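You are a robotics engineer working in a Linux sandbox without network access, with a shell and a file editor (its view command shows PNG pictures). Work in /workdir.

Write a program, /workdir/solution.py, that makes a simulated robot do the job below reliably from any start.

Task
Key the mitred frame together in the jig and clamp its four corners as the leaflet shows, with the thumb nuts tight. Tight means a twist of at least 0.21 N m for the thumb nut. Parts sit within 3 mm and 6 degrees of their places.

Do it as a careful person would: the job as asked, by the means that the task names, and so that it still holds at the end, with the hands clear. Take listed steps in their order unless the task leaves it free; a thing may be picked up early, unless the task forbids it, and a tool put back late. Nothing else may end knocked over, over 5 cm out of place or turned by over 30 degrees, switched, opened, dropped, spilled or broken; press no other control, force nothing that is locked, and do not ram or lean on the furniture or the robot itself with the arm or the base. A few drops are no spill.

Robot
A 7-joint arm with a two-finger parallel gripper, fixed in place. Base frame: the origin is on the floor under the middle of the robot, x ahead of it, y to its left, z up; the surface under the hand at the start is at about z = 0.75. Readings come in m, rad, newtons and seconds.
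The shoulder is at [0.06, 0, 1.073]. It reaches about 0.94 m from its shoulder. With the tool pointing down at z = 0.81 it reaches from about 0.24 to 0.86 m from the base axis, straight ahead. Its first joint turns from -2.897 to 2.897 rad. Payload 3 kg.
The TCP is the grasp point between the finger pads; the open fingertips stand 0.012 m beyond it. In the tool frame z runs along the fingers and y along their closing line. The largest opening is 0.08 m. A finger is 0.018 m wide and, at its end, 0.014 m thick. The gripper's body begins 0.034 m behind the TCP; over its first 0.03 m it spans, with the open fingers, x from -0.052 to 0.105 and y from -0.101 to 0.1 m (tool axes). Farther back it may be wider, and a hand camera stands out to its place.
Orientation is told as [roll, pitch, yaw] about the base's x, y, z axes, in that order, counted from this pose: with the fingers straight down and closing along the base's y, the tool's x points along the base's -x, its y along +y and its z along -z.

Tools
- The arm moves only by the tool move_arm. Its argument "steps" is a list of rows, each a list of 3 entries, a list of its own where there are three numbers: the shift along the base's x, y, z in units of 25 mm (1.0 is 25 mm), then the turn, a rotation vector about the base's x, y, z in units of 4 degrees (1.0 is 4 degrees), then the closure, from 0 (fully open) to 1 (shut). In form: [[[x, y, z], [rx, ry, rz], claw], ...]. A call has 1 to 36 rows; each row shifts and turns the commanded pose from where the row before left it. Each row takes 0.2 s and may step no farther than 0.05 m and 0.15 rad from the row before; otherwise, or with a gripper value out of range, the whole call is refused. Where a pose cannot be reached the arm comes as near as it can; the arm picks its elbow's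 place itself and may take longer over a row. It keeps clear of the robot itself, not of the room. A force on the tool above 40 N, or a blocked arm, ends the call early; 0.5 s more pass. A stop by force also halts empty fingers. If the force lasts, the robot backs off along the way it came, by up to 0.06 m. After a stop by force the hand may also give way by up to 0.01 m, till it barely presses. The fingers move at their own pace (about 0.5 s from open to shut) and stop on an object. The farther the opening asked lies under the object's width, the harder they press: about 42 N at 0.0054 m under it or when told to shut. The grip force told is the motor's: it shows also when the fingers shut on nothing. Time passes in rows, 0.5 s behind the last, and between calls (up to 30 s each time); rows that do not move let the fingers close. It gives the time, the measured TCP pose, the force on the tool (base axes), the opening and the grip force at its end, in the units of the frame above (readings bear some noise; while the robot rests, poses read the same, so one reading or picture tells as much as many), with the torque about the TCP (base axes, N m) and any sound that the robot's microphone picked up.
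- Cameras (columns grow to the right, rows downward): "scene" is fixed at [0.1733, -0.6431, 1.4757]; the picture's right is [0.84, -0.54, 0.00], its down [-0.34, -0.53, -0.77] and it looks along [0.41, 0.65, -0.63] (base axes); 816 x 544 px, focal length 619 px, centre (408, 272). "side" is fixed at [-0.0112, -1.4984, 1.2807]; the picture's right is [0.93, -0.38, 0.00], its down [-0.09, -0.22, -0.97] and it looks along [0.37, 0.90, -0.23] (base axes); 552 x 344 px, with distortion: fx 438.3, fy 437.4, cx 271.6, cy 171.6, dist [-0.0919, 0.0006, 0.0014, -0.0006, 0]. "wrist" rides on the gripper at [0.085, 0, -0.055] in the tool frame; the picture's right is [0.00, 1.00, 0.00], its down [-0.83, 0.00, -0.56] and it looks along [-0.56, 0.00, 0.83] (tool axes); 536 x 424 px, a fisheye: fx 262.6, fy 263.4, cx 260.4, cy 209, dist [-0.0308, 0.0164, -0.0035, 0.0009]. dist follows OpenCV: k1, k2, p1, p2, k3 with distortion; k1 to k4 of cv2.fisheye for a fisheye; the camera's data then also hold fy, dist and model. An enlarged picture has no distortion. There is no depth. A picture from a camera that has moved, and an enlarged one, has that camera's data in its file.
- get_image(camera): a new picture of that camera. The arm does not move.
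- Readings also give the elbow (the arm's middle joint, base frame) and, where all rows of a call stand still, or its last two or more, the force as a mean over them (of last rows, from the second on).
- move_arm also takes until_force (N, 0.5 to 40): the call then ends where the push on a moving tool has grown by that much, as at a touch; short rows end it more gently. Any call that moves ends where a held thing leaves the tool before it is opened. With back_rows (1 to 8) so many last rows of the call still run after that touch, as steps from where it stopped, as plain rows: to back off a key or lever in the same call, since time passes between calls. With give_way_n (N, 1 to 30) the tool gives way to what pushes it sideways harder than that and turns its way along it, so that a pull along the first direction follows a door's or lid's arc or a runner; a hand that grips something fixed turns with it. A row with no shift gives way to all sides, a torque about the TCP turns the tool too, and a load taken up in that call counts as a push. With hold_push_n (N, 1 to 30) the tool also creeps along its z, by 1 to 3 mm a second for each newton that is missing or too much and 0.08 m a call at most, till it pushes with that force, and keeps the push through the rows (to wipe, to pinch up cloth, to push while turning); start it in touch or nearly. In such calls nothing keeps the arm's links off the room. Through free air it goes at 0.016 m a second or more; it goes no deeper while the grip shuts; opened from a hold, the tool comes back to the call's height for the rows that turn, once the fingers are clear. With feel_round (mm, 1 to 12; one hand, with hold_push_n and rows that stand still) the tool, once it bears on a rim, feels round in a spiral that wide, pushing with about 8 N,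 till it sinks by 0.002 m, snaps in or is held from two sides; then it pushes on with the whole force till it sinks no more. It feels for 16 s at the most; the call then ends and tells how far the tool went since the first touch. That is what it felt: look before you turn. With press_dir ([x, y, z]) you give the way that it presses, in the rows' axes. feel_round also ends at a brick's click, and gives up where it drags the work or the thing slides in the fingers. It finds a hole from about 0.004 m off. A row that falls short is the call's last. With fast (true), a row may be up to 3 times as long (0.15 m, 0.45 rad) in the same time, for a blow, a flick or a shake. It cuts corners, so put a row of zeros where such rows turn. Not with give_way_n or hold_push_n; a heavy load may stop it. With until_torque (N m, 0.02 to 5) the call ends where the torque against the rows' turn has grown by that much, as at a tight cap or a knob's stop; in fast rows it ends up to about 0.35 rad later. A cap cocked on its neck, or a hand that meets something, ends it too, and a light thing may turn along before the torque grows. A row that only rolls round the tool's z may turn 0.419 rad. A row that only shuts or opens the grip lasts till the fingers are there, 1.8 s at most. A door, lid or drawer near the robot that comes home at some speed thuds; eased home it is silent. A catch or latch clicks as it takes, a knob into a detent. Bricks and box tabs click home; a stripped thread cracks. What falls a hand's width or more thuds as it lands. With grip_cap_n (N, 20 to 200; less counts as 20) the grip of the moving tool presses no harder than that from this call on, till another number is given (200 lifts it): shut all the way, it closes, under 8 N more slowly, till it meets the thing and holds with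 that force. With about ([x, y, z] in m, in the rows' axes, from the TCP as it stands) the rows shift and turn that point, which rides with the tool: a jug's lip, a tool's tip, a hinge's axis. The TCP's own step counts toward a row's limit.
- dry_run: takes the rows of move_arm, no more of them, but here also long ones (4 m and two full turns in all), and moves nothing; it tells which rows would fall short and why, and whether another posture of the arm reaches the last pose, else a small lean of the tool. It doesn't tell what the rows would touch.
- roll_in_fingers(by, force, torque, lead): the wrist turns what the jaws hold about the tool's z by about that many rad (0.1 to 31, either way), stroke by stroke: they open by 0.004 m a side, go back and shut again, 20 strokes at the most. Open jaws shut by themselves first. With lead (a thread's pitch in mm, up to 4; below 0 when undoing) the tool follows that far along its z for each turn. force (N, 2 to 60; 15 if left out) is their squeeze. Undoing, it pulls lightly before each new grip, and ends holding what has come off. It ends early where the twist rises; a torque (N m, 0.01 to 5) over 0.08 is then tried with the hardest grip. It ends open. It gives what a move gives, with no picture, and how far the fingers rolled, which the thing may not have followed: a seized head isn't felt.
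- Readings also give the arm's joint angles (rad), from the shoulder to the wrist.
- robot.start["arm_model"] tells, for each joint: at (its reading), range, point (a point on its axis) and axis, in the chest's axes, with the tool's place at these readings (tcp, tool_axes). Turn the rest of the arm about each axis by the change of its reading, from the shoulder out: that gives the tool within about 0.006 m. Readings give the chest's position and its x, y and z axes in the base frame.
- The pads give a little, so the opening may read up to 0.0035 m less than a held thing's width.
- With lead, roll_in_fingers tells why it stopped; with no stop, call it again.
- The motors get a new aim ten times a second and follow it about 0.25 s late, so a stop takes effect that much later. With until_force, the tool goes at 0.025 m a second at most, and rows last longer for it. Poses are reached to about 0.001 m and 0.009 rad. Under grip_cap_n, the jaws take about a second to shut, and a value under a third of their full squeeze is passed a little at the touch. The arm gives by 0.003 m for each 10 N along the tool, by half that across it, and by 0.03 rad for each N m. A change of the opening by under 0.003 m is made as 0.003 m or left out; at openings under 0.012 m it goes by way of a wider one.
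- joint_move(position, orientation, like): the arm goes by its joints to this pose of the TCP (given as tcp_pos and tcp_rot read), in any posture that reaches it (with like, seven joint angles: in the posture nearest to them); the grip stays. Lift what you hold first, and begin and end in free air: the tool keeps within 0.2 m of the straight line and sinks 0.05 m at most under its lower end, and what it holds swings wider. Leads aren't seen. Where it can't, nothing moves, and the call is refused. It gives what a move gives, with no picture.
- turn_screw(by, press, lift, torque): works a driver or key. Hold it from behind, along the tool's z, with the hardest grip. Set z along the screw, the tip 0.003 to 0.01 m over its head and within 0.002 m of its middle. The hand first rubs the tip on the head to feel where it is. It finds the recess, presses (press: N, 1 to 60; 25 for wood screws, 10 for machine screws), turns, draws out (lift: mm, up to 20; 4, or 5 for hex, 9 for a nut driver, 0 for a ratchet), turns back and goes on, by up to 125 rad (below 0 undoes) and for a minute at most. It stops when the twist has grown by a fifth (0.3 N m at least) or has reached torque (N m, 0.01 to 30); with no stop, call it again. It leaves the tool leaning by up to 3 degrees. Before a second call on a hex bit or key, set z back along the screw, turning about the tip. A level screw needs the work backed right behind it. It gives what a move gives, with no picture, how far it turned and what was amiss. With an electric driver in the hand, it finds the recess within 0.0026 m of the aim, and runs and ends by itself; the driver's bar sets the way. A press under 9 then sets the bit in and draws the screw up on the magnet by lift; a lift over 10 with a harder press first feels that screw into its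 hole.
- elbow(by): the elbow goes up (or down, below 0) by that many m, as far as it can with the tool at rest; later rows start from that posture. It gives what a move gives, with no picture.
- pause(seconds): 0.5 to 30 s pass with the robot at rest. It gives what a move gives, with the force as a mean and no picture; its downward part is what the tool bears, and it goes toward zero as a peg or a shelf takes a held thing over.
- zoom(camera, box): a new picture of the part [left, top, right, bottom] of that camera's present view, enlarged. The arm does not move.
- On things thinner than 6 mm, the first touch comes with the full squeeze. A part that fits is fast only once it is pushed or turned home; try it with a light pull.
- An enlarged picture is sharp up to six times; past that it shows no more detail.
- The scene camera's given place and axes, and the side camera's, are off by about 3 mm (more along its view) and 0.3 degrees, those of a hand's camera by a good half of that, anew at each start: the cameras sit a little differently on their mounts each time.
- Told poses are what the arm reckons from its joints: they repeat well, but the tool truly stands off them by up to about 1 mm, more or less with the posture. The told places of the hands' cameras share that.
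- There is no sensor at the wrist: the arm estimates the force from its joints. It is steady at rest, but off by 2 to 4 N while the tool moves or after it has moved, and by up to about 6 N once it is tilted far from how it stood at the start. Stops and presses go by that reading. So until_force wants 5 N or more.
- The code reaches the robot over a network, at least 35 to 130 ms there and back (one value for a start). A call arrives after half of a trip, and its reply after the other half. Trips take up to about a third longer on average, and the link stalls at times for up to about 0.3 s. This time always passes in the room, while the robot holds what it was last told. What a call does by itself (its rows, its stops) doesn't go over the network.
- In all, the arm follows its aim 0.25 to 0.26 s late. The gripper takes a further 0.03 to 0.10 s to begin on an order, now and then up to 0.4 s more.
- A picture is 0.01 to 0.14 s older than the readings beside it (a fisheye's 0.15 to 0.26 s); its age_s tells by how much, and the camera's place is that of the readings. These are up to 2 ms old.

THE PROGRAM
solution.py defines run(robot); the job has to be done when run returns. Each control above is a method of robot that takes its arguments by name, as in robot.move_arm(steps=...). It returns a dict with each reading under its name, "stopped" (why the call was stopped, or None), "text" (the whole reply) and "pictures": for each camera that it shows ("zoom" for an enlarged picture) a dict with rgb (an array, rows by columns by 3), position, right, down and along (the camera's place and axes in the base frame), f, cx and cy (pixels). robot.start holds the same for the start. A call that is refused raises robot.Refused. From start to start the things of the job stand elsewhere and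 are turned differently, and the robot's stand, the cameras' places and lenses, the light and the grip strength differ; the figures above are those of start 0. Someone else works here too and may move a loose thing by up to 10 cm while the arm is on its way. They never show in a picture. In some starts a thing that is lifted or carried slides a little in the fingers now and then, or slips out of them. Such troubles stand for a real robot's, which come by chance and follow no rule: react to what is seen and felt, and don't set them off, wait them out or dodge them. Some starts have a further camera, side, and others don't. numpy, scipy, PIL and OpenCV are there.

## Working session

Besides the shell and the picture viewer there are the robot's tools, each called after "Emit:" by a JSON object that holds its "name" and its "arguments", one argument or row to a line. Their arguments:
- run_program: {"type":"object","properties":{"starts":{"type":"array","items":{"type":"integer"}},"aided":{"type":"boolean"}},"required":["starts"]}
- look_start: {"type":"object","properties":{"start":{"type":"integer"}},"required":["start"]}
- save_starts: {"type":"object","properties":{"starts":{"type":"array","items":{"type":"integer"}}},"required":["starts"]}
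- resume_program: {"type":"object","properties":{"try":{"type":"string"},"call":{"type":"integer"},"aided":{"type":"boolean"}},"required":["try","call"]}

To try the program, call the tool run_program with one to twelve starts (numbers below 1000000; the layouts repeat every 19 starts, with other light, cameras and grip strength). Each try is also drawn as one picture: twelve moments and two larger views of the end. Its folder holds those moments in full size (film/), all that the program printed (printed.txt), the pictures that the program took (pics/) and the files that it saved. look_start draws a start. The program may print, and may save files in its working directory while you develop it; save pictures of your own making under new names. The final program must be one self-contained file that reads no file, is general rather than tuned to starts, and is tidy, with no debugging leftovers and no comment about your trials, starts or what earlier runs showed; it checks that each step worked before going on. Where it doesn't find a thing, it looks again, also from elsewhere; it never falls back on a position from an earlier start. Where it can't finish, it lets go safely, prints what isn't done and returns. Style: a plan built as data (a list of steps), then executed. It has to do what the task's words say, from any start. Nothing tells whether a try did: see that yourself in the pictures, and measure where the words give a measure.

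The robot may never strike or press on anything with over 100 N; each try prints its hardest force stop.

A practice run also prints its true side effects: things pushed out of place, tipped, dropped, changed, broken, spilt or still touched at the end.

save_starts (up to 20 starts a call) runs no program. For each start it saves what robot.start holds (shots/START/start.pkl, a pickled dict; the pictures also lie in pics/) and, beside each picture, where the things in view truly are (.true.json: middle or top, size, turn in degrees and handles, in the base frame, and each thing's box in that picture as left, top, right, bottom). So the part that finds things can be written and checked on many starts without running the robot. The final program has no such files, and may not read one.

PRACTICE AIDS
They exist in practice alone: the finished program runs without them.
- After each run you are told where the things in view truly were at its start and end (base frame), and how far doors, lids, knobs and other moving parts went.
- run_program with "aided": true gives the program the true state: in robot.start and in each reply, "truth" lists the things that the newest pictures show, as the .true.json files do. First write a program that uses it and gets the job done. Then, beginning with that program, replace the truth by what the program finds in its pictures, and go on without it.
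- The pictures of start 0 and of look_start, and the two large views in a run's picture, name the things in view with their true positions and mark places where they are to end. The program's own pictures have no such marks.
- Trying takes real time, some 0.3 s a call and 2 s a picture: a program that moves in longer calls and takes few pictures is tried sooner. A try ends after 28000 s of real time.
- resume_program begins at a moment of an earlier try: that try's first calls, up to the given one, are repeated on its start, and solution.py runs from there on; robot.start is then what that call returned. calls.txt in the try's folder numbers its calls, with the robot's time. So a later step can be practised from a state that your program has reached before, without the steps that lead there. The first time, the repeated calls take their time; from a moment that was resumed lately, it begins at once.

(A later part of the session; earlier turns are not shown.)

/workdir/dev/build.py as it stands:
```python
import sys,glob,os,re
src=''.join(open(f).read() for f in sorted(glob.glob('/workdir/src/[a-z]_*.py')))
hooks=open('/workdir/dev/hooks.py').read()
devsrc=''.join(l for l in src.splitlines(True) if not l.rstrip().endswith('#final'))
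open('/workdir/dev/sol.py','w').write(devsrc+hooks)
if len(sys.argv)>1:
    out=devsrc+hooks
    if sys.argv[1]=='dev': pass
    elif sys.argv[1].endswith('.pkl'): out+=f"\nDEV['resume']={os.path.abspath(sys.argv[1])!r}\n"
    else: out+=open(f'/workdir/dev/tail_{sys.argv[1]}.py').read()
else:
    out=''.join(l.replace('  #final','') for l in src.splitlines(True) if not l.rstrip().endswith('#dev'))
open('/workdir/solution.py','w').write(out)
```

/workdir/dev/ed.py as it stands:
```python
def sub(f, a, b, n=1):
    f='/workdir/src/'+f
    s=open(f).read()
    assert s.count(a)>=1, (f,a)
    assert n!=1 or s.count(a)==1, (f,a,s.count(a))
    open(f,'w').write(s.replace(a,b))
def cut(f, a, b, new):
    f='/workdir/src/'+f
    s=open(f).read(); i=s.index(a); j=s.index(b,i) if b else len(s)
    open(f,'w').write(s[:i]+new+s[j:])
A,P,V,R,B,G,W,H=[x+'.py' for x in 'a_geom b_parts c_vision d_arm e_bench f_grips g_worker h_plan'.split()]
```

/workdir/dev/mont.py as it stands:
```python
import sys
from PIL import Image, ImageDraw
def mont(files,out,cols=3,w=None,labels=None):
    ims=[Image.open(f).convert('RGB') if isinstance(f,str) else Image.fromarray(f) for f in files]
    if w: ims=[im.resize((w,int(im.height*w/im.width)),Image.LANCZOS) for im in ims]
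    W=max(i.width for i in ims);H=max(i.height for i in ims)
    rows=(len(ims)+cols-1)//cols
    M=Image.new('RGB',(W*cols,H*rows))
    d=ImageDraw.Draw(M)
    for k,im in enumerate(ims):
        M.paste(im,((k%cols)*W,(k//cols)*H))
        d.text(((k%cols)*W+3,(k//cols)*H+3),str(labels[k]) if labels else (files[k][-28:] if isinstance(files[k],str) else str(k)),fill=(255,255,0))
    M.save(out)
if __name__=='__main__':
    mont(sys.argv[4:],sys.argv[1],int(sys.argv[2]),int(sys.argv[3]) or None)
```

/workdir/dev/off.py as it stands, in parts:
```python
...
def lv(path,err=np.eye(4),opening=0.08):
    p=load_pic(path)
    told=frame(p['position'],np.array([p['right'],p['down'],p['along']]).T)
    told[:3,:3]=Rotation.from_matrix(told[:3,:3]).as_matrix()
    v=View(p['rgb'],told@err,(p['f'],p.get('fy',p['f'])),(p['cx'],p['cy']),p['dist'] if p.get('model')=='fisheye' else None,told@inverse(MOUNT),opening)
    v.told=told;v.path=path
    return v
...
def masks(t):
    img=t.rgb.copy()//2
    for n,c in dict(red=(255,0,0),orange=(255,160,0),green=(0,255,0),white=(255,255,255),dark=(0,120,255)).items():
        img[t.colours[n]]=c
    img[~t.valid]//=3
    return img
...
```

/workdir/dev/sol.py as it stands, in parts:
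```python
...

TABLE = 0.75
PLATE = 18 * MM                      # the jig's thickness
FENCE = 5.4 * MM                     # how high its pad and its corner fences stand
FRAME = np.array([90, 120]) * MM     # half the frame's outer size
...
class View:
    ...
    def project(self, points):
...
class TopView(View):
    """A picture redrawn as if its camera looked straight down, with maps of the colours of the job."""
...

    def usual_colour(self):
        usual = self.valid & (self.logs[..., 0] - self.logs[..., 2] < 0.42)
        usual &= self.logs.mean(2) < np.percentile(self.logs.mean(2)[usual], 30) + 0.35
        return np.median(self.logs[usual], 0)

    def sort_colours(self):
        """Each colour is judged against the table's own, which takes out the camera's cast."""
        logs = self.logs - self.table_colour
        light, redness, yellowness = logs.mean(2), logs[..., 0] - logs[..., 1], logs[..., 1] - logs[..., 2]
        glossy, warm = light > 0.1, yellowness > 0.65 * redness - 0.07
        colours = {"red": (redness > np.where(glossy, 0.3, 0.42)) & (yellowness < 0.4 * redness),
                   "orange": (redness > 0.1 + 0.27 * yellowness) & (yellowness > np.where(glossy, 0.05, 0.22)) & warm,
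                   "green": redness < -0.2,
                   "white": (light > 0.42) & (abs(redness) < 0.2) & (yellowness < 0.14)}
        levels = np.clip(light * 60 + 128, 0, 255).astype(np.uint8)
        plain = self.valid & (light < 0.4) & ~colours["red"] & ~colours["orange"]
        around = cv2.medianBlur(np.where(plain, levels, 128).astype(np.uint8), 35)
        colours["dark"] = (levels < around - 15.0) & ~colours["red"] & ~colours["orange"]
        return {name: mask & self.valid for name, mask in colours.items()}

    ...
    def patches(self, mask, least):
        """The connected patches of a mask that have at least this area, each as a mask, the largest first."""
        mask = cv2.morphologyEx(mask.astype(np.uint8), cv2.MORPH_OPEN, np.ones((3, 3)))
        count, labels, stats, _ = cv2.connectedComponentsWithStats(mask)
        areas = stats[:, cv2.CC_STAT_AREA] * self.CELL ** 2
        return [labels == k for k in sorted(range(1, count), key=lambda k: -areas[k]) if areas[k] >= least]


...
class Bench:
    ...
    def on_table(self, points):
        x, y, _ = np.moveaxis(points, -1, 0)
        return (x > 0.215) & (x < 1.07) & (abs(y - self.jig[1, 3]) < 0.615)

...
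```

Emit:
{"name": "run_program", "arguments": {
  "starts": [11,12,13,15,16,19]
}}

```text
start 11: the program ran to its end; ended at 1297 s after 766 calls; force stops 0; side effects: none; picture: runs/025_start11/film.png
truly, at the start (base frame, m): long mitred moulding middle [0.588, 0.277, 0.759], turned -177.0 degrees; short mitred moulding middle [0.735, 0.419, 0.759], turned 168.0 degrees; long mitred moulding middle [0.665, 0.343, 0.759], turned 0.0 degrees; short mitred moulding middle [0.495, 0.491, 0.759], turned 79.0 degrees; butterfly key middle [0.407, -0.35, 0.764], turned 114.0 degrees; corner hold-down middle [0.565, -0.194, 0.765], turned -30.0 degrees; butterfly key middle [0.447, -0.355, 0.764], turned -105.0 degrees; corner hold-down middle [0.812, -0.44, 0.765], turned -77.0 degrees; butterfly key middle [0.635, -0.247, 0.764], turned -11.0 degrees; corner hold-down middle [0.699, -0.228, 0.765], turned -51.0 degrees; butterfly key middle [0.61, -0.355, 0.764], turned -60.0 degrees; corner hold-down middle [0.327, -0.147, 0.765], turned -46.0 degrees; thumb nut middle [0.689, -0.323, 0.759], turned -7.0 degrees; thumb nut middle [0.746, -0.343, 0.759], turned 179.0 degrees; thumb nut middle [0.467, -0.155, 0.759], turned -140.0 degrees; thumb nut middle [0.804, -0.191, 0.759], turned 48.0 degrees
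truly, at the end (base frame, m): long mitred moulding middle [0.737, 0.05, 0.777], turned 90.0 degrees; short mitred moulding middle [0.664, -0.053, 0.777], turned 0.0 degrees; long mitred moulding middle [0.593, 0.049, 0.777], turned -90.0 degrees; short mitred moulding middle [0.665, 0.152, 0.777], turned 180.0 degrees; butterfly key middle [0.592, -0.053, 0.782], turned 135.0 degrees; corner hold-down middle [0.765, -0.08, 0.783], turned 135.0 degrees; butterfly key middle [0.594, 0.152, 0.782], turned 45.0 degrees; corner hold-down middle [0.565, -0.079, 0.783], turned 45.0 degrees; butterfly key middle [0.737, 0.151, 0.782], turned 135.0 degrees; corner hold-down middle [0.764, 0.178, 0.783], turned -135.0 degrees; butterfly key middle [0.736, -0.053, 0.782], turned 45.0 degrees; corner hold-down middle [0.567, 0.179, 0.783], turned -45.0 degrees; thumb nut middle [0.559, 0.186, 0.807], turned 172.0 degrees; thumb nut middle [0.771, -0.086, 0.807], turned -32.0 degrees; thumb nut middle [0.559, -0.086, 0.807], turned 20.0 degrees; thumb nut middle [0.771, 0.186, 0.807], turned 154.0 degrees
fit the far right hold-down: the hold-down slipped out of the fingers
Done.

start 12: the program ran to its end; ended at 1799 s after 974 calls; force stops 7, the hardest at 53 N; side effects: none; picture: runs/025_start12/film.png
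truly, at the start (base frame, m): long mitred moulding middle [0.609, 0.381, 0.759], turned -179.0 degrees; short mitred moulding middle [0.579, 0.529, 0.759], turned -14.0 degrees; long mitred moulding middle [0.609, 0.453, 0.759], turned 0.0 degrees; short mitred moulding middle [0.628, 0.665, 0.759], turned -130.0 degrees; butterfly key middle [0.779, -0.058, 0.764], turned -139.0 degrees; corner hold-down middle [0.517, -0.091, 0.765], turned 158.0 degrees; butterfly key middle [0.872, -0.225, 0.764], turned 24.0 degrees; corner hold-down middle [0.543, -0.228, 0.765], turned -160.0 degrees; butterfly key middle [0.475, -0.231, 0.764], turned -155.0 degrees; corner hold-down middle [0.661, -0.292, 0.765], turned -41.0 degrees; butterfly key middle [0.842, 0.046, 0.764], turned 178.0 degrees; corner hold-down middle [0.51, -0.331, 0.765], turned -123.0 degrees; thumb nut middle [0.384, -0.19, 0.759], turned 108.0 degrees; thumb nut middle [0.686, -0.116, 0.759], turned -61.0 degrees; thumb nut middle [0.738, -0.203, 0.759], turned -83.0 degrees; thumb nut middle [0.597, -0.127, 0.759], turned -59.0 degrees
truly, at the end (base frame, m): long mitred moulding middle [0.737, 0.15, 0.777], turned 90.0 degrees; short mitred moulding middle [0.665, 0.252, 0.777], turned -180.0 degrees; long mitred moulding middle [0.593, 0.15, 0.777], turned -90.0 degrees; short mitred moulding middle [0.664, 0.048, 0.777], turned 0.0 degrees; butterfly key middle [0.737, 0.252, 0.782], turned -45.0 degrees; corner hold-down middle [0.566, 0.279, 0.783], turned -45.0 degrees; butterfly key middle [0.593, 0.048, 0.782], turned -45.0 degrees; corner hold-down middle [0.565, 0.021, 0.783], turned 45.0 degrees; butterfly key middle [0.736, 0.048, 0.782], turned -135.0 degrees; corner hold-down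 middle [0.764, 0.279, 0.783], turned -135.0 degrees; butterfly key middle [0.593, 0.251, 0.782], turned 45.0 degrees; corner hold-down middle [0.764, 0.021, 0.783], turned 135.0 degrees; thumb nut middle [0.384, -0.19, 0.759], turned 108.0 degrees; thumb nut middle [0.771, 0.286, 0.807], turned 105.0 degrees; thumb nut middle [0.768, -0.184, 0.764], turned -48.0 degrees; thumb nut middle [0.771, 0.014, 0.807], turned 87.0 degrees
fit the near left butterfly key: the butterfly key slipped out of the fingers
fit the near right butterfly key: the butterfly key is not where it was
fit the near right butterfly key: the butterfly key is not where it was
fit the near right butterfly key: the butterfly key is not where it was
screw on the far left thumb nut: the thumb nut slipped out of the fingers
screw on the far right thumb nut: the thumb nut does not sit in its place
screw on the far right thumb nut: a move ended early (stopped in row 2: the force on the tool passed its limit at 48 N (the readings are from after the stop); the commanded pose is now the measured one)
screw on the far right thumb nut: a move ended early (stopped in row 2: the force on the tool passed its limit at 47 N (the readings are from after the stop); the commanded pose is now the measured one)
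screw on the far right thumb nut: the thumb nut slipped out of the fingers
screw on the far right thumb nut: a move ended early (stopped in row 1: the force on the tool passed its limit at 40 N (the readings are from after the stop); the commanded pose is now the measured one)
screw on the far right thumb nut: a move ended early (stopped in row 2: the force on the tool passed its limit at 46 N (the readings are from after the stop); the commanded pose is now the measured one)
screw on the far right thumb nut: the thumb nut slipped out of the fingers
1529.0 short [0.6594,0.0132,1.0315] [0.66,0.013,1.04] ((2.220446049250313e-16), array([0., 0., 0.])) 0.178 [-0.65,0.25,0.72,1.92,-0.19,1.04,0.15] None
screw on the far right thumb nut: the arm fell short of its goal
screw on the far right thumb nut: a move ended early (stopped in row 2: the force on the tool passed its limit at 47 N (the readings are from after the stop); the commanded pose is now the measured one)
screw on the far right thumb nut: the thumb nut slipped out of the fingers
Not done: screw on the far right thumb nut

start 13: the program ran to its end; ended at 1224 s after 754 calls; force stops 0; side effects: none; picture: runs/025_start13/film.png
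truly, at the start (base frame, m): long mitred moulding middle [0.637, 0.279, 0.759], turned 179.0 degrees; short mitred moulding middle [0.665, 0.41, 0.759], turned 0.0 degrees; long mitred moulding middle [0.676, 0.347, 0.759], turned 5.0 degrees; short mitred moulding middle [0.591, 0.547, 0.759], turned -92.0 degrees; butterfly key middle [0.619, -0.332, 0.764], turned -147.0 degrees; corner hold-down middle [0.606, -0.228, 0.765], turned 144.0 degrees; butterfly key middle [0.467, -0.107, 0.764], turned 69.0 degrees; corner hold-down middle [0.755, -0.279, 0.765], turned -1.0 degrees; butterfly key middle [0.618, -0.461, 0.764], turned 22.0 degrees; corner hold-down middle [0.707, -0.188, 0.765], turned -129.0 degrees; butterfly key middle [0.874, -0.37, 0.764], turned -41.0 degrees; corner hold-down middle [0.902, -0.287, 0.765], turned -136.0 degrees; thumb nut middle [0.748, -0.384, 0.759], turned -7.0 degrees; thumb nut middle [0.69, -0.483, 0.759], turned -179.0 degrees; thumb nut middle [0.419, -0.28, 0.759], turned 174.0 degrees; thumb nut middle [0.519, -0.283, 0.759], turned 6.0 degrees
truly, at the end (base frame, m): long mitred moulding middle [0.737, 0.051, 0.777], turned 90.0 degrees; short mitred moulding middle [0.665, -0.052, 0.777], turned 0.0 degrees; long mitred moulding middle [0.593, 0.05, 0.777], turned -90.0 degrees; short mitred moulding middle [0.665, 0.152, 0.777], turned -180.0 degrees; butterfly key middle [0.737, -0.051, 0.782], turned -135.0 degrees; corner hold-down middle [0.566, 0.18, 0.783], turned -45.0 degrees; butterfly key middle [0.593, 0.152, 0.782], turned -135.0 degrees; corner hold-down middle [0.763, -0.079, 0.783], turned 136.0 degrees; butterfly key middle [0.737, 0.152, 0.782], turned 134.0 degrees; corner hold-down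 middle [0.765, 0.179, 0.783], turned -135.0 degrees; butterfly key middle [0.592, -0.052, 0.782], turned -45.0 degrees; corner hold-down middle [0.566, -0.08, 0.783], turned 45.0 degrees; thumb nut middle [0.559, 0.186, 0.807], turned 170.0 degrees; thumb nut middle [0.559, -0.086, 0.807], turned -42.0 degrees; thumb nut middle [0.771, -0.086, 0.807], turned -44.0 degrees; thumb nut middle [0.771, 0.186, 0.807], turned 163.0 degrees
fit the near right butterfly key: the butterfly key is not where it was
Done.

start 15: the program ran to its end; ended at 1574 s after 934 calls; force stops 0; side effects: none; picture: runs/025_start15/film.png
truly, at the start (base frame, m): long mitred moulding middle [0.711, 0.265, 0.759], turned 178.0 degrees; short mitred moulding middle [0.649, 0.58, 0.759], turned -154.0 degrees; long mitred moulding middle [0.574, 0.331, 0.759], turned 3.0 degrees; short mitred moulding middle [0.516, 0.437, 0.759], turned 175.0 degrees; butterfly key middle [0.839, 0.133, 0.764], turned 153.0 degrees; corner hold-down middle [0.558, -0.22, 0.765], turned -83.0 degrees; butterfly key middle [0.574, -0.329, 0.764], turned 160.0 degrees; corner hold-down middle [0.749, -0.417, 0.765], turned 76.0 degrees; butterfly key middle [0.572, -0.284, 0.764], turned -70.0 degrees; corner hold-down middle [0.658, -0.223, 0.765], turned 45.0 degrees; butterfly key middle [0.419, -0.065, 0.764], turned 31.0 degrees; corner hold-down middle [0.455, -0.131, 0.765], turned -131.0 degrees; thumb nut middle [0.435, 0.051, 0.759], turned -20.0 degrees; thumb nut middle [0.821, -0.23, 0.759], turned -35.0 degrees; thumb nut middle [0.903, -0.266, 0.759], turned -107.0 degrees; thumb nut middle [0.776, -0.317, 0.759], turned 125.0 degrees
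truly, at the end (base frame, m): long mitred moulding middle [0.593, 0.05, 0.777], turned -90.0 degrees; short mitred moulding middle [0.665, -0.052, 0.777], turned 0.0 degrees; long mitred moulding middle [0.737, 0.051, 0.777], turned 90.0 degrees; short mitred moulding middle [0.665, 0.152, 0.777], turned 180.0 degrees; butterfly key middle [0.593, -0.052, 0.782], turned -45.0 degrees; corner hold-down middle [0.764, 0.18, 0.783], turned -136.0 degrees; butterfly key middle [0.594, 0.153, 0.782], turned 45.0 degrees; corner hold-down middle [0.566, -0.08, 0.783], turned 45.0 degrees; butterfly key middle [0.738, -0.051, 0.782], turned 46.0 degrees; corner hold-down middle [0.765, -0.08, 0.783], turned 135.0 degrees; butterfly key middle [0.738, 0.153, 0.782], turned 135.0 degrees; corner hold-down middle [0.566, 0.18, 0.783], turned -45.0 degrees; thumb nut middle [0.771, 0.186, 0.807], turned 170.0 degrees; thumb nut middle [0.559, 0.186, 0.807], turned 105.0 degrees; thumb nut middle [0.559, -0.086, 0.807], turned -169.0 degrees; thumb nut middle [0.771, -0.086, 0.807], turned -99.0 degrees
fit the near long moulding: the long moulding slipped out of the fingers
fit the near long moulding: the long moulding slipped out of the fingers
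fit the left short moulding: the short moulding slipped out of the fingers
screw on the near right thumb nut: the thumb nut slipped out of the fingers
Done.

start 16: the program ran to its end; ended at 61 s after 42 calls; force stops 0; side effects: none; picture: runs/025_start16/film.png
truly, at the start (base frame, m): long mitred moulding middle [0.622, 0.367, 0.759], turned -177.0 degrees; short mitred moulding middle [0.664, 0.528, 0.759], turned 16.0 degrees; long mitred moulding middle [0.693, 0.437, 0.759], turned 0.0 degrees; short mitred moulding middle [0.558, 0.646, 0.759], turned 155.0 degrees; butterfly key middle [0.849, 0.067, 0.764], turned -83.0 degrees; corner hold-down middle [0.687, -0.349, 0.765], turned -52.0 degrees; butterfly key middle [0.565, -0.077, 0.764], turned 79.0 degrees; corner hold-down middle [0.715, -0.122, 0.765], turned 127.0 degrees; butterfly key middle [0.713, -0.282, 0.764], turned -76.0 degrees; corner hold-down middle [0.414, -0.199, 0.765], turned 44.0 degrees; butterfly key middle [0.486, -0.093, 0.764], turned -56.0 degrees; corner hold-down middle [0.829, -0.148, 0.765], turned 28.0 degrees; thumb nut middle [0.54, -0.216, 0.759], turned 177.0 degrees; thumb nut middle [0.315, 0.059, 0.759], turned 135.0 degrees; thumb nut middle [0.459, -0.037, 0.759], turned -98.0 degrees; thumb nut middle [0.787, -0.063, 0.759], turned -37.0 degrees
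truly, at the end (base frame, m): long mitred moulding middle [0.622, 0.367, 0.759], turned -177.0 degrees; short mitred moulding middle [0.664, 0.528, 0.759], turned 16.0 degrees; long mitred moulding middle [0.693, 0.437, 0.759], turned 0.0 degrees; short mitred moulding middle [0.558, 0.646, 0.759], turned 155.0 degrees; butterfly key middle [0.849, 0.067, 0.764], turned -83.0 degrees; corner hold-down middle [0.687, -0.349, 0.765], turned -52.0 degrees; butterfly key middle [0.565, -0.077, 0.764], turned 79.0 degrees; corner hold-down middle [0.715, -0.122, 0.765], turned 127.0 degrees; butterfly key middle [0.713, -0.282, 0.764], turned -76.0 degrees; corner hold-down middle [0.414, -0.199, 0.765], turned 44.0 degrees; butterfly key middle [0.486, -0.093, 0.764], turned -56.0 degrees; corner hold-down middle [0.829, -0.148, 0.765], turned 28.0 degrees; thumb nut middle [0.54, -0.216, 0.759], turned 177.0 degrees; thumb nut middle [0.315, 0.059, 0.759], turned 135.0 degrees; thumb nut middle [0.459, -0.037, 0.759], turned -98.0 degrees; thumb nut middle [0.787, -0.063, 0.759], turned -37.0 degrees
find the jig: the jig is nowhere to be seen
find the jig: the jig is nowhere to be seen
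find the jig: the jig is nowhere to be seen
Not done: find the jig

start 19: the program ran to its end; ended at 2077 s after 1130 calls; force stops 1, the hardest at 40 N; side effects: none; picture: runs/025_start19/film.png
truly, at the start (base frame, m): long mitred moulding middle [0.689, 0.378, 0.759], turned -178.0 degrees; short mitred moulding middle [0.673, 0.509, 0.759], turned -1.0 degrees; long mitred moulding middle [0.53, 0.446, 0.759], turned 0.0 degrees; short mitred moulding middle [0.542, 0.643, 0.759], turned -60.0 degrees; butterfly key middle [0.785, -0.172, 0.764], turned -18.0 degrees; corner hold-down middle [0.466, 0.051, 0.765], turned 53.0 degrees; butterfly key middle [0.694, -0.059, 0.764], turned -19.0 degrees; corner hold-down middle [0.632, -0.181, 0.765], turned -99.0 degrees; butterfly key middle [0.617, -0.291, 0.764], turned 16.0 degrees; corner hold-down middle [0.825, -0.299, 0.765], turned 36.0 degrees; butterfly key middle [0.566, -0.36, 0.764], turned -126.0 degrees; corner hold-down middle [0.365, -0.149, 0.765], turned 28.0 degrees; thumb nut middle [0.689, -0.278, 0.759], turned 9.0 degrees; thumb nut middle [0.714, -0.143, 0.759], turned 171.0 degrees; thumb nut middle [0.545, -0.077, 0.759], turned 111.0 degrees; thumb nut middle [0.476, -0.19, 0.759], turned 15.0 degrees
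truly, at the end (base frame, m): long mitred moulding middle [0.737, 0.15, 0.777], turned 90.0 degrees; short mitred moulding middle [0.665, 0.252, 0.777], turned -180.0 degrees; long mitred moulding middle [0.593, 0.15, 0.777], turned -90.0 degrees; short mitred moulding middle [0.664, 0.048, 0.777], turned 0.0 degrees; butterfly key middle [0.736, 0.252, 0.782], turned -45.0 degrees; corner hold-down middle [0.566, 0.28, 0.783], turned -45.0 degrees; butterfly key middle [0.737, 0.048, 0.782], turned 45.0 degrees; corner hold-down middle [0.764, 0.279, 0.783], turned -135.0 degrees; butterfly key middle [0.593, 0.252, 0.782], turned -134.0 degrees; corner hold-down middle [0.566, 0.021, 0.783], turned 45.0 degrees; butterfly key middle [0.592, 0.047, 0.782], turned -45.0 degrees; corner hold-down middle [0.765, 0.021, 0.783], turned 135.0 degrees; thumb nut middle [0.771, 0.014, 0.807], turned 148.0 degrees; thumb nut middle [0.771, 0.286, 0.807], turned -8.0 degrees; thumb nut middle [0.671, -0.09, 0.759], turned 41.0 degrees; thumb nut middle [0.58, -0.09, 0.759], turned 140.0 degrees
screw on the far right thumb nut: the thumb nut does not sit in its place
screw on the far right thumb nut: the thumb nut is not where it was
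screw on the far right thumb nut: a move ended early (stopped in row 2: the force on the tool passed its limit at 40 N (the readings are from after the stop); the commanded pose is now the measured one)
screw on the far right thumb nut: the thumb nut slipped out of the fingers
1765.3 survey [0, 0, 0, 0, 2] missing 1 jig [0.6652,0.1508] leaflet (array([0.85062832, 0.06238899]), (-0.018632754635137437))
screw on the far right thumb nut: the thumb nut does not go into its place
screw on the far right thumb nut: the thumb nut does not go into its place
screw on the far right thumb nut: the thumb nut does not go into its place
screw on the far right thumb nut: the thumb nut does not go into its place
screw on the far right thumb nut: the thumb nut does not go into its place
screw on the far right thumb nut: the thumb nut does not go into its place
Not done: screw on the far right thumb nut
```

```bash
cd /workdir && for r in 025_start12 025_start19; do grep -n "check .*nut\|tight\|centre" runs/$r/log.txt | head -14 | cut -c1-150; done; cat runs/025_start16/log.txt | head; ls runs/025_start16/pics | head -8; grep -h " check" runs/025_*/log.txt | grep nut | awk '{print $3,$4,$8,$10}' | tr '\n' ';'
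```

```text
573:1027.8  centre 0.990 [-0.72 1.04 0.00|0.0 -0.0 6.8]
592:1145.5 tight [0.27,0.33,0.33,0.63] 0.100
593:1148.5  check far left thumb nut jig 0.64 part 0.12 [-0.87 -0.15 0.00|0.0 0.0 24.6]
594:1154.9  check far left thumb nut jig 0.70 part 0.22 [-0.72 -0.09 0.00|-0.2 -0.0 -302.5]
595:1160.7  check far left thumb nut jig 0.71 part 0.88 [-0.83 -0.30 0.00|0.4 -0.1 498.3]
609:1204.6  centre 0.971 [-0.46 1.55 -0.00|0.0 0.0 1.8]
626:1328.3 tight [0.06,0.39,0.34,0.44] 0.100
627:1330.9  check far right thumb nut jig 0.56 part 0.16 [-0.72 0.60 0.00|0.2 -0.0 133.2]
628:1337.5  check far right thumb nut jig 0.48 part 0.17 [-0.19 0.51 0.00|0.1 -0.0 127.4]
629:1343.4  check far right thumb nut jig 0.67 part 0.14 [-0.41 0.78 0.00|0.1 -0.0 98.7]
320: 450.2  centre 0.981 [-0.33 0.13 0.00|0.0 -0.0 4.4]
351: 586.5 tight [0.29,0.33,0.38,0.66] 0.000
352: 589.0  check far left thumb nut jig 0.69 part 0.14 [1.19 -0.65 -0.00|-0.0 0.0 -75.8]
353: 595.4  check far left thumb nut jig 0.77 part 0.98 [-1.01 0.17 0.00|-0.2 -0.0 -439.5]
373: 640.8  centre 0.981 [-0.10 0.62 0.00|0.0 0.0 3.2]
389: 759.7 tight [-0.15,0.37,0.65,0.56] 0.700
390: 762.5  check far right thumb nut jig 0.64 part 0.15 [-0.35 1.01 0.00|0.1 -0.0 91.8]
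391: 768.9  check far right thumb nut jig 0.65 part 0.20 [0.21 0.86 -0.00|0.0 0.0 38.8]
392: 774.6  check far right thumb nut jig 0.70 part 0.18 [0.28 0.88 0.00|0.0 -0.0 26.5]
   0.0 checkpoint 0 find the jig real 0.171
  19.8 SETBACK find the jig the jig is nowhere to be seen
  39.3 SETBACK find the jig the jig is nowhere to be seen
  59.6 SETBACK find the jig the jig is nowhere to be seen
  59.6 checkpoint 39 move clear real 51.607
000_scene.json
000_scene.png
000_side.json
000_side.png
000_wrist.json
000_wrist.png
001_wrist.json
001_wrist.png
389 screw left nut;far left 0.77 0.95;485 screw right nut;far right 0.61 0.95;577 screw left nut;near left 0.68 0.90;674 screw right nut;near right 0.70 0.93;532 screw left nut;far left 0.64 0.12;far left 0.70 0.22;far left 0.71 0.88;670 screw right nut;far right 0.56 0.16;far right 0.48 0.17;far right 0.67 0.14;384 screw left nut;far left 0.69 0.93;473 screw right nut;far right 0.67 0.96;566 screw left nut;near left 0.62 0.93;656 screw right nut;near right 0.64 0.97;463 screw left nut;far left 0.69 0.95;559 screw right nut;far right 0.65 0.92;665 screw left nut;near left 0.70 0.16;near left 0.73 0.18;near left 0.64 0.93;768 screw right nut;near right 0.79 0.90;329 screw left nut;far left 0.69 0.14;far left 0.77 0.98;440 screw right nut;far right 0.64 0.15;far right 0.65 0.20;far right 0.70 0.18;
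```

```bash
cd /workdir && cat > /tmp/t8.py <<'EOF'
from off import *
v=lv('/workdir/runs/025_start16/pics/000_wrist.png'); t0=TopView(v)
v2=lv('/workdir/runs/025_start16/pics/002_wrist.png'); t=TopView(v2,t0.table_colour)
print(np.exp(t0.table_colour)-8)
c=t.project(np.array([0.665,0.15,0.773])).astype(int)
l=t.logs[c[1]-10:c[1]+10,c[0]-10:c[0]+10].reshape(-1,3).mean(0); print(np.exp(l)-8, l-t.table_colour)
Image.fromarray(np.hstack([v2.rgb[:420],masks(t)[:420]])).save('/workdir/viz/t1.png')
EOF
dev/py /tmp/t8.py
```

```text
Traceback (most recent call last):
  File "/tmp/t8.py", line 3, in <module>
    v2=lv('/workdir/runs/025_start16/pics/002_wrist.png'); t=TopView(v2,t0.table_colour)
  File "/workdir/dev/off.py", line 9, in lv
    p=load_pic(path)
  File "/workdir/dev/common.py", line 11, in load_pic
    p=json.load(open(path.replace('.png','.json')))
                ~~~~^^^^^^^^^^^^^^^^^^^^^^^^^^^^^^
FileNotFoundError: [Errno 2] No such file or directory: '/workdir/runs/025_start16/pics/002_wrist.json'
```

View /workdir/viz/t1.png

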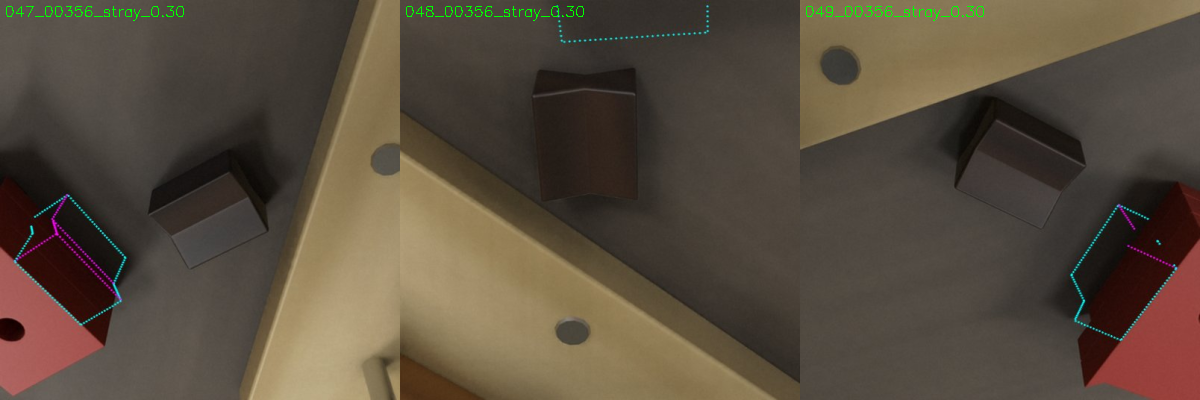

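```bash
cd /workdir && ls runs/025_start16/pics/*wrist.png | head -5 && sed -i 's/002_wrist/001_wrist/' /tmp/t8.py && dev/py /tmp/t8.py
```

```text
runs/025_start16/pics/000_wrist.png
runs/025_start16/pics/001_wrist.png
runs/025_start16/pics/003_wrist.png
runs/025_start16/pics/006_wrist.png
runs/025_start16/pics/008_wrist.png
[64.287 70.842 52.247]
[59.006 69.061 50.025] [-0.076 -0.023 -0.038]
```

View /workdir/viz/t1.png

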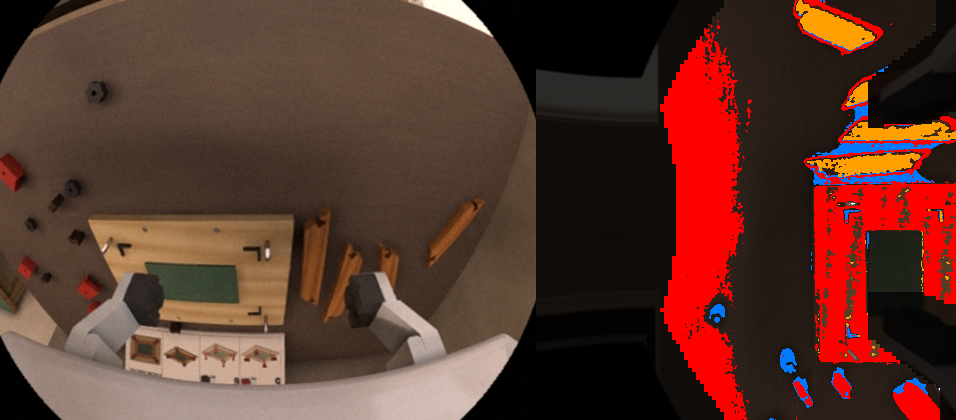

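```bash
cd /workdir && ls shots | sort -n | tr '\n' ' '; cat dev/common.py; ls dev
```

```text
0 1 2 3 4 5 6 7 8 9 10 11 12 13 14 15 16 17 18 import pickle,json,numpy as np,cv2,os,glob
from PIL import Image
def load_start(s):
    st=pickle.load(open(f'/workdir/shots/{s}/start.pkl','rb'))
    th={}
    for c in st['pictures']:
        for t in json.load(open(f'/workdir/shots/{s}/pics/000_{c}.true.json'))['things']:
            th[tuple(t['centre'])]=t
    return st,list(th.values())
def load_pic(path):
    p=json.load(open(path.replace('.png','.json')))
    for k in('position','right','down','along'):p[k]=np.array(p[k],float)
    p['rgb']=np.array(Image.open(path).convert('RGB'))
    return p
def proj(p,X):
    X=np.asarray(X,float)
    d=X-p['position']
    x=d@p['right'];y=d@p['down'];z=d@p['along']
    m=p.get('model');fy=p.get('fy',p['f'])
    if m=='fisheye':
        r=np.hypot(x,y);th=np.arctan2(r,z);k=p['dist']
        td=th*(1+k[0]*th**2+k[1]*th**4+k[2]*th**6+k[3]*th**8)
        s=td/np.maximum(r,1e-12);a=x*s;b=y*s
    else:
        a=x/z;b=y/z
        if m=='radial':
            k1,k2,p1,p2,k3=p['dist'];r2=a*a+b*b;g=1+k1*r2+k2*r2*r2+k3*r2**3
            a,b=a*g+2*p1*a*b+p2*(r2+2*a*a),b*g+p1*(r2+2*b*b)+2*p2*a*b
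    return np.stack([p['f']*a+p['cx'],fy*b+p['cy']],-1)
def ortho(p,x0,x1,y0,y1,z,res):
    # rows: x decreasing ; cols: y decreasing (as seen from the robot)
    xs=np.arange(x1,x0,-res);ys=np.arange(y1,y0,-res)
    G=np.stack([*np.meshgrid(xs,ys,indexing='ij'),np.full((len(xs),len(ys)),z)],-1)
    uv=proj(p,G).astype(np.float32)-0.5
    return cv2.remap(p['rgb'],uv[...,0],uv[...,1],cv2.INTER_CUBIC)
__pycache__
basic.py
bench_id.py
build.py
common.py
conf.json
dims.py
ed.py
hooks.py
lg
m1.py
m2.py
m3.py
m4.py
mont.py
off.py
py
sol.py
t_cal.py
t_cal2.py
t_grips.py
t_stray.py
tail_collect.py
tail_drops.py
tail_exp.py
tail_survey.py
tail_try.py
v0.py
v1.py
```

Emit:
{"name": "save_starts", "arguments": {
  "starts": [100,101,102,103,104,105,106,107,108,109,110,111,112,113,114,115,116,117,118,119]
}}

```text
shots/100: start.pkl, pics/000_scene.true.json, pics/000_wrist.true.json, pics/000_side.true.json
shots/101: start.pkl, pics/000_scene.true.json, pics/000_wrist.true.json, pics/000_side.true.json
shots/102: start.pkl, pics/000_scene.true.json, pics/000_wrist.true.json, pics/000_side.true.json
shots/103: start.pkl, pics/000_scene.true.json, pics/000_wrist.true.json, pics/000_side.true.json
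shots/104: start.pkl, pics/000_scene.true.json, pics/000_wrist.true.json, pics/000_side.true.json
shots/105: start.pkl, pics/000_scene.true.json, pics/000_wrist.true.json, pics/000_side.true.json
shots/106: start.pkl, pics/000_scene.true.json, pics/000_wrist.true.json, pics/000_side.true.json
shots/107: start.pkl, pics/000_scene.true.json, pics/000_wrist.true.json, pics/000_side.true.json
shots/108: start.pkl, pics/000_scene.true.json, pics/000_wrist.true.json, pics/000_side.true.json
shots/109: start.pkl, pics/000_scene.true.json, pics/000_wrist.true.json, pics/000_side.true.json
shots/110: start.pkl, pics/000_scene.true.json, pics/000_wrist.true.json, pics/000_side.true.json
shots/111: start.pkl, pics/000_scene.true.json, pics/000_wrist.true.json, pics/000_side.true.json
shots/112: start.pkl, pics/000_scene.true.json, pics/000_wrist.true.json, pics/000_side.true.json
shots/113: start.pkl, pics/000_scene.true.json, pics/000_wrist.true.json, pics/000_side.true.json
shots/114: start.pkl, pics/000_scene.true.json, pics/000_wrist.true.json, pics/000_side.true.json
shots/115: start.pkl, pics/000_scene.true.json, pics/000_wrist.true.json, pics/000_side.true.json
shots/116: start.pkl, pics/000_scene.true.json, pics/000_wrist.true.json, pics/000_side.true.json
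shots/117: start.pkl, pics/000_scene.true.json, pics/000_wrist.true.json, pics/000_side.true.json
shots/118: start.pkl, pics/000_scene.true.json, pics/000_wrist.true.json, pics/000_side.true.json
shots/119: start.pkl, pics/000_scene.true.json, pics/000_wrist.true.json, pics/000_side.true.json
```

Emit:
{"name": "save_starts", "arguments": {
  "starts": [120,121,122,123,124,125,126,127,128,129,130,131,132,133,134,135,136,137,138,139]
}}

```text
shots/120: start.pkl, pics/000_scene.true.json, pics/000_wrist.true.json, pics/000_side.true.json
shots/121: start.pkl, pics/000_scene.true.json, pics/000_wrist.true.json, pics/000_side.true.json
shots/122: start.pkl, pics/000_scene.true.json, pics/000_wrist.true.json, pics/000_side.true.json
shots/123: start.pkl, pics/000_scene.true.json, pics/000_wrist.true.json, pics/000_side.true.json
shots/124: start.pkl, pics/000_scene.true.json, pics/000_wrist.true.json, pics/000_side.true.json
shots/125: start.pkl, pics/000_scene.true.json, pics/000_wrist.true.json, pics/000_side.true.json
shots/126: start.pkl, pics/000_scene.true.json, pics/000_wrist.true.json, pics/000_side.true.json
shots/127: start.pkl, pics/000_scene.true.json, pics/000_wrist.true.json, pics/000_side.true.json
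shots/128: start.pkl, pics/000_scene.true.json, pics/000_wrist.true.json, pics/000_side.true.json
shots/129: start.pkl, pics/000_scene.true.json, pics/000_wrist.true.json, pics/000_side.true.json
shots/130: start.pkl, pics/000_scene.true.json, pics/000_wrist.true.json, pics/000_side.true.json
shots/131: start.pkl, pics/000_scene.true.json, pics/000_wrist.true.json, pics/000_side.true.json
shots/132: start.pkl, pics/000_scene.true.json, pics/000_wrist.true.json, pics/000_side.true.json
shots/133: start.pkl, pics/000_scene.true.json, pics/000_wrist.true.json, pics/000_side.true.json
shots/134: start.pkl, pics/000_scene.true.json, pics/000_wrist.true.json, pics/000_side.true.json
shots/135: start.pkl, pics/000_scene.true.json, pics/000_wrist.true.json, pics/000_side.true.json
shots/136: start.pkl, pics/000_scene.true.json, pics/000_wrist.true.json, pics/000_side.true.json
shots/137: start.pkl, pics/000_scene.true.json, pics/000_wrist.true.json, pics/000_side.true.json
shots/138: start.pkl, pics/000_scene.true.json, pics/000_wrist.true.json, pics/000_side.true.json
shots/139: start.pkl, pics/000_scene.true.json, pics/000_wrist.true.json, pics/000_side.true.json
```

Emit:
{"name": "save_starts", "arguments": {
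  "starts": [140,141,142,143,144,145,146,147,148,149,150,151,152,153,154,155,156,157,158,159]
}}

```text
shots/140: start.pkl, pics/000_scene.true.json, pics/000_wrist.true.json, pics/000_side.true.json
shots/141: start.pkl, pics/000_scene.true.json, pics/000_wrist.true.json, pics/000_side.true.json
shots/142: start.pkl, pics/000_scene.true.json, pics/000_wrist.true.json, pics/000_side.true.json
shots/143: start.pkl, pics/000_scene.true.json, pics/000_wrist.true.json, pics/000_side.true.json
shots/144: start.pkl, pics/000_scene.true.json, pics/000_wrist.true.json, pics/000_side.true.json
shots/145: start.pkl, pics/000_scene.true.json, pics/000_wrist.true.json, pics/000_side.true.json
shots/146: start.pkl, pics/000_scene.true.json, pics/000_wrist.true.json, pics/000_side.true.json
shots/147: start.pkl, pics/000_scene.true.json, pics/000_wrist.true.json, pics/000_side.true.json
shots/148: start.pkl, pics/000_scene.true.json, pics/000_wrist.true.json, pics/000_side.true.json
shots/149: start.pkl, pics/000_scene.true.json, pics/000_wrist.true.json, pics/000_side.true.json
shots/150: start.pkl, pics/000_scene.true.json, pics/000_wrist.true.json, pics/000_side.true.json
shots/151: start.pkl, pics/000_scene.true.json, pics/000_wrist.true.json, pics/000_side.true.json
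shots/152: start.pkl, pics/000_scene.true.json, pics/000_wrist.true.json, pics/000_side.true.json
shots/153: start.pkl, pics/000_scene.true.json, pics/000_wrist.true.json, pics/000_side.true.json
shots/154: start.pkl, pics/000_scene.true.json, pics/000_wrist.true.json, pics/000_side.true.json
shots/155: start.pkl, pics/000_scene.true.json, pics/000_wrist.true.json, pics/000_side.true.json
shots/156: start.pkl, pics/000_scene.true.json, pics/000_wrist.true.json, pics/000_side.true.json
shots/157: start.pkl, pics/000_scene.true.json, pics/000_wrist.true.json, pics/000_side.true.json
shots/158: start.pkl, pics/000_scene.true.json, pics/000_wrist.true.json, pics/000_side.true.json
shots/159: start.pkl, pics/000_scene.true.json, pics/000_wrist.true.json, pics/000_side.true.json
```

```bash
cd /workdir && cat > /tmp/e5.py <<'EOF'
from ed import *
cut(V,'    def usual_colour(self):','    def sort_colours(','''    def usual_colour(self):
        """The commonest colour under the camera."""
        logs = self.logs[self.valid & (self.ground[..., 0] > TABLE_FRONT + 0.03)][::37]
        tones = np.c_[np.diff(logs), logs.mean(1) / 4]
        alike = max(cKDTree(tones).query_ball_point(tones[::5], 0.05), key=len)
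        return np.median(logs[alike], 0)

''')
sub(P,'TABLE = 0.75\n','TABLE = 0.75\nTABLE_FRONT = 0.215\n')
sub(B,'(x > 0.215)','(x > TABLE_FRONT)')
EOF
cat > dev/t_col.py <<'EOF'
from off import *
ims=[]
for s in [*range(19),*range(100,160)]:
    v=lv(f'/workdir/shots/{s}/pics/000_wrist.png'); t=TopView(v)
    tc=t.table_colour
    usual = t.valid & (t.logs[..., 0] - t.logs[..., 2] < 0.42)
    usual &= t.logs.mean(2) < np.percentile(t.logs.mean(2)[usual], 30) + 0.35
    old=np.median(t.logs[usual],0)
    ar=lambda c:[int(p.sum()*4/100) for p in t.patches(t.colours[c]&(t.ground[...,0]>0.23),0.002)][:3]
    print(s,(np.exp(tc)-8).round(),(tc-old).round(2),'green',ar('green'),'red',ar('red'))
    ims.append(cv2.resize(masks(t),(140,140),interpolation=cv2.INTER_AREA))
    cv2.putText(ims[-1],str(s),(2,12),0,0.45,(255,255,255))
ims+=[ims[0]*0]*(-len(ims)%10)
Image.fromarray(np.vstack([np.hstack(ims[i:i+10]) for i in range(0,len(ims),10)])).save('/workdir/viz/t1.png')
EOF
dev/py /tmp/e5.py && python3 dev/build.py dev && dev/py dev/t_col.py > /tmp/col.txt; awk 'NR%4==1' /tmp/col.txt; sort -k2.2n /tmp/col.txt | sed -n '1,3p;$p'
```

```text
0 [102.  88.  76.] [0.02 0.03 0.04] green [179] red [55, 48, 38]
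4 [116. 104.  89.] [0.04 0.02 0.03] green [133] red [42, 37, 36]
8 [81. 72. 63.] [-0.   -0.01 -0.01] green [176] red [48, 35, 33]
12 [88. 75. 63.] [0.06 0.05 0.07] green [126] red [43, 39, 37]
16 [85. 63. 50.] [ 0.25 -0.11 -0.04] green [129] red [33]
101 [95. 77. 67.] [0.06 0.03 0.04] green [173] red [44]
105 [83. 74. 63.] [0.04 0.02 0.04] green [142] red [45, 41, 29]
109 [99. 85. 72.] [0.04 0.03 0.05] green [171] red [34, 31, 29]
113 [74. 65. 52.] [0.04 0.02 0.03] green [175] red [46, 35]
117 [71. 64. 55.] [0.07 0.05 0.05] green [119] red []
121 [91. 83. 73.] [0.02 0.02 0.03] green [] red [40, 31, 29]
125 [58. 59. 55.] [-0.   -0.03 -0.01] green [174] red [49, 43, 32]
129 [95. 81. 64.] [0.03 0.01 0.03] green [174] red [47, 38, 34]
133 [116.  97.  82.] [0.05 0.05 0.06] green [177] red [40, 32, 28]
137 [80. 74. 67.] [0.03 0.04 0.05] green [173] red [47, 38, 31]
141 [73. 62. 53.] [ 0.   -0.02 -0.03] green [141] red [38]
145 [63. 52. 42.] [0.04 0.03 0.05] green [170] red [37, 35]
149 [100.  84.  71.] [0.04 0.04 0.05] green [170] red [43, 43, 40]
153 [88. 68. 51.] [ 0.22 -0.15 -0.06] green [171] red [43]
157 [100.  85.  73.] [0.03 0.02 0.03] green [175] red [42, 27, 20]
0 [102.  88.  76.] [0.02 0.03 0.04] green [179] red [55, 48, 38]
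1 [80. 71. 61.] [0.02 0.01 0.02] green [176] red [34]
10 [105.  96.  86.] [0.06 0.04 0.05] green [181] red [35, 29]
9 [88. 74. 62.] [0.03 0.01 0.03] green [137] red [45, 30, 27]
```

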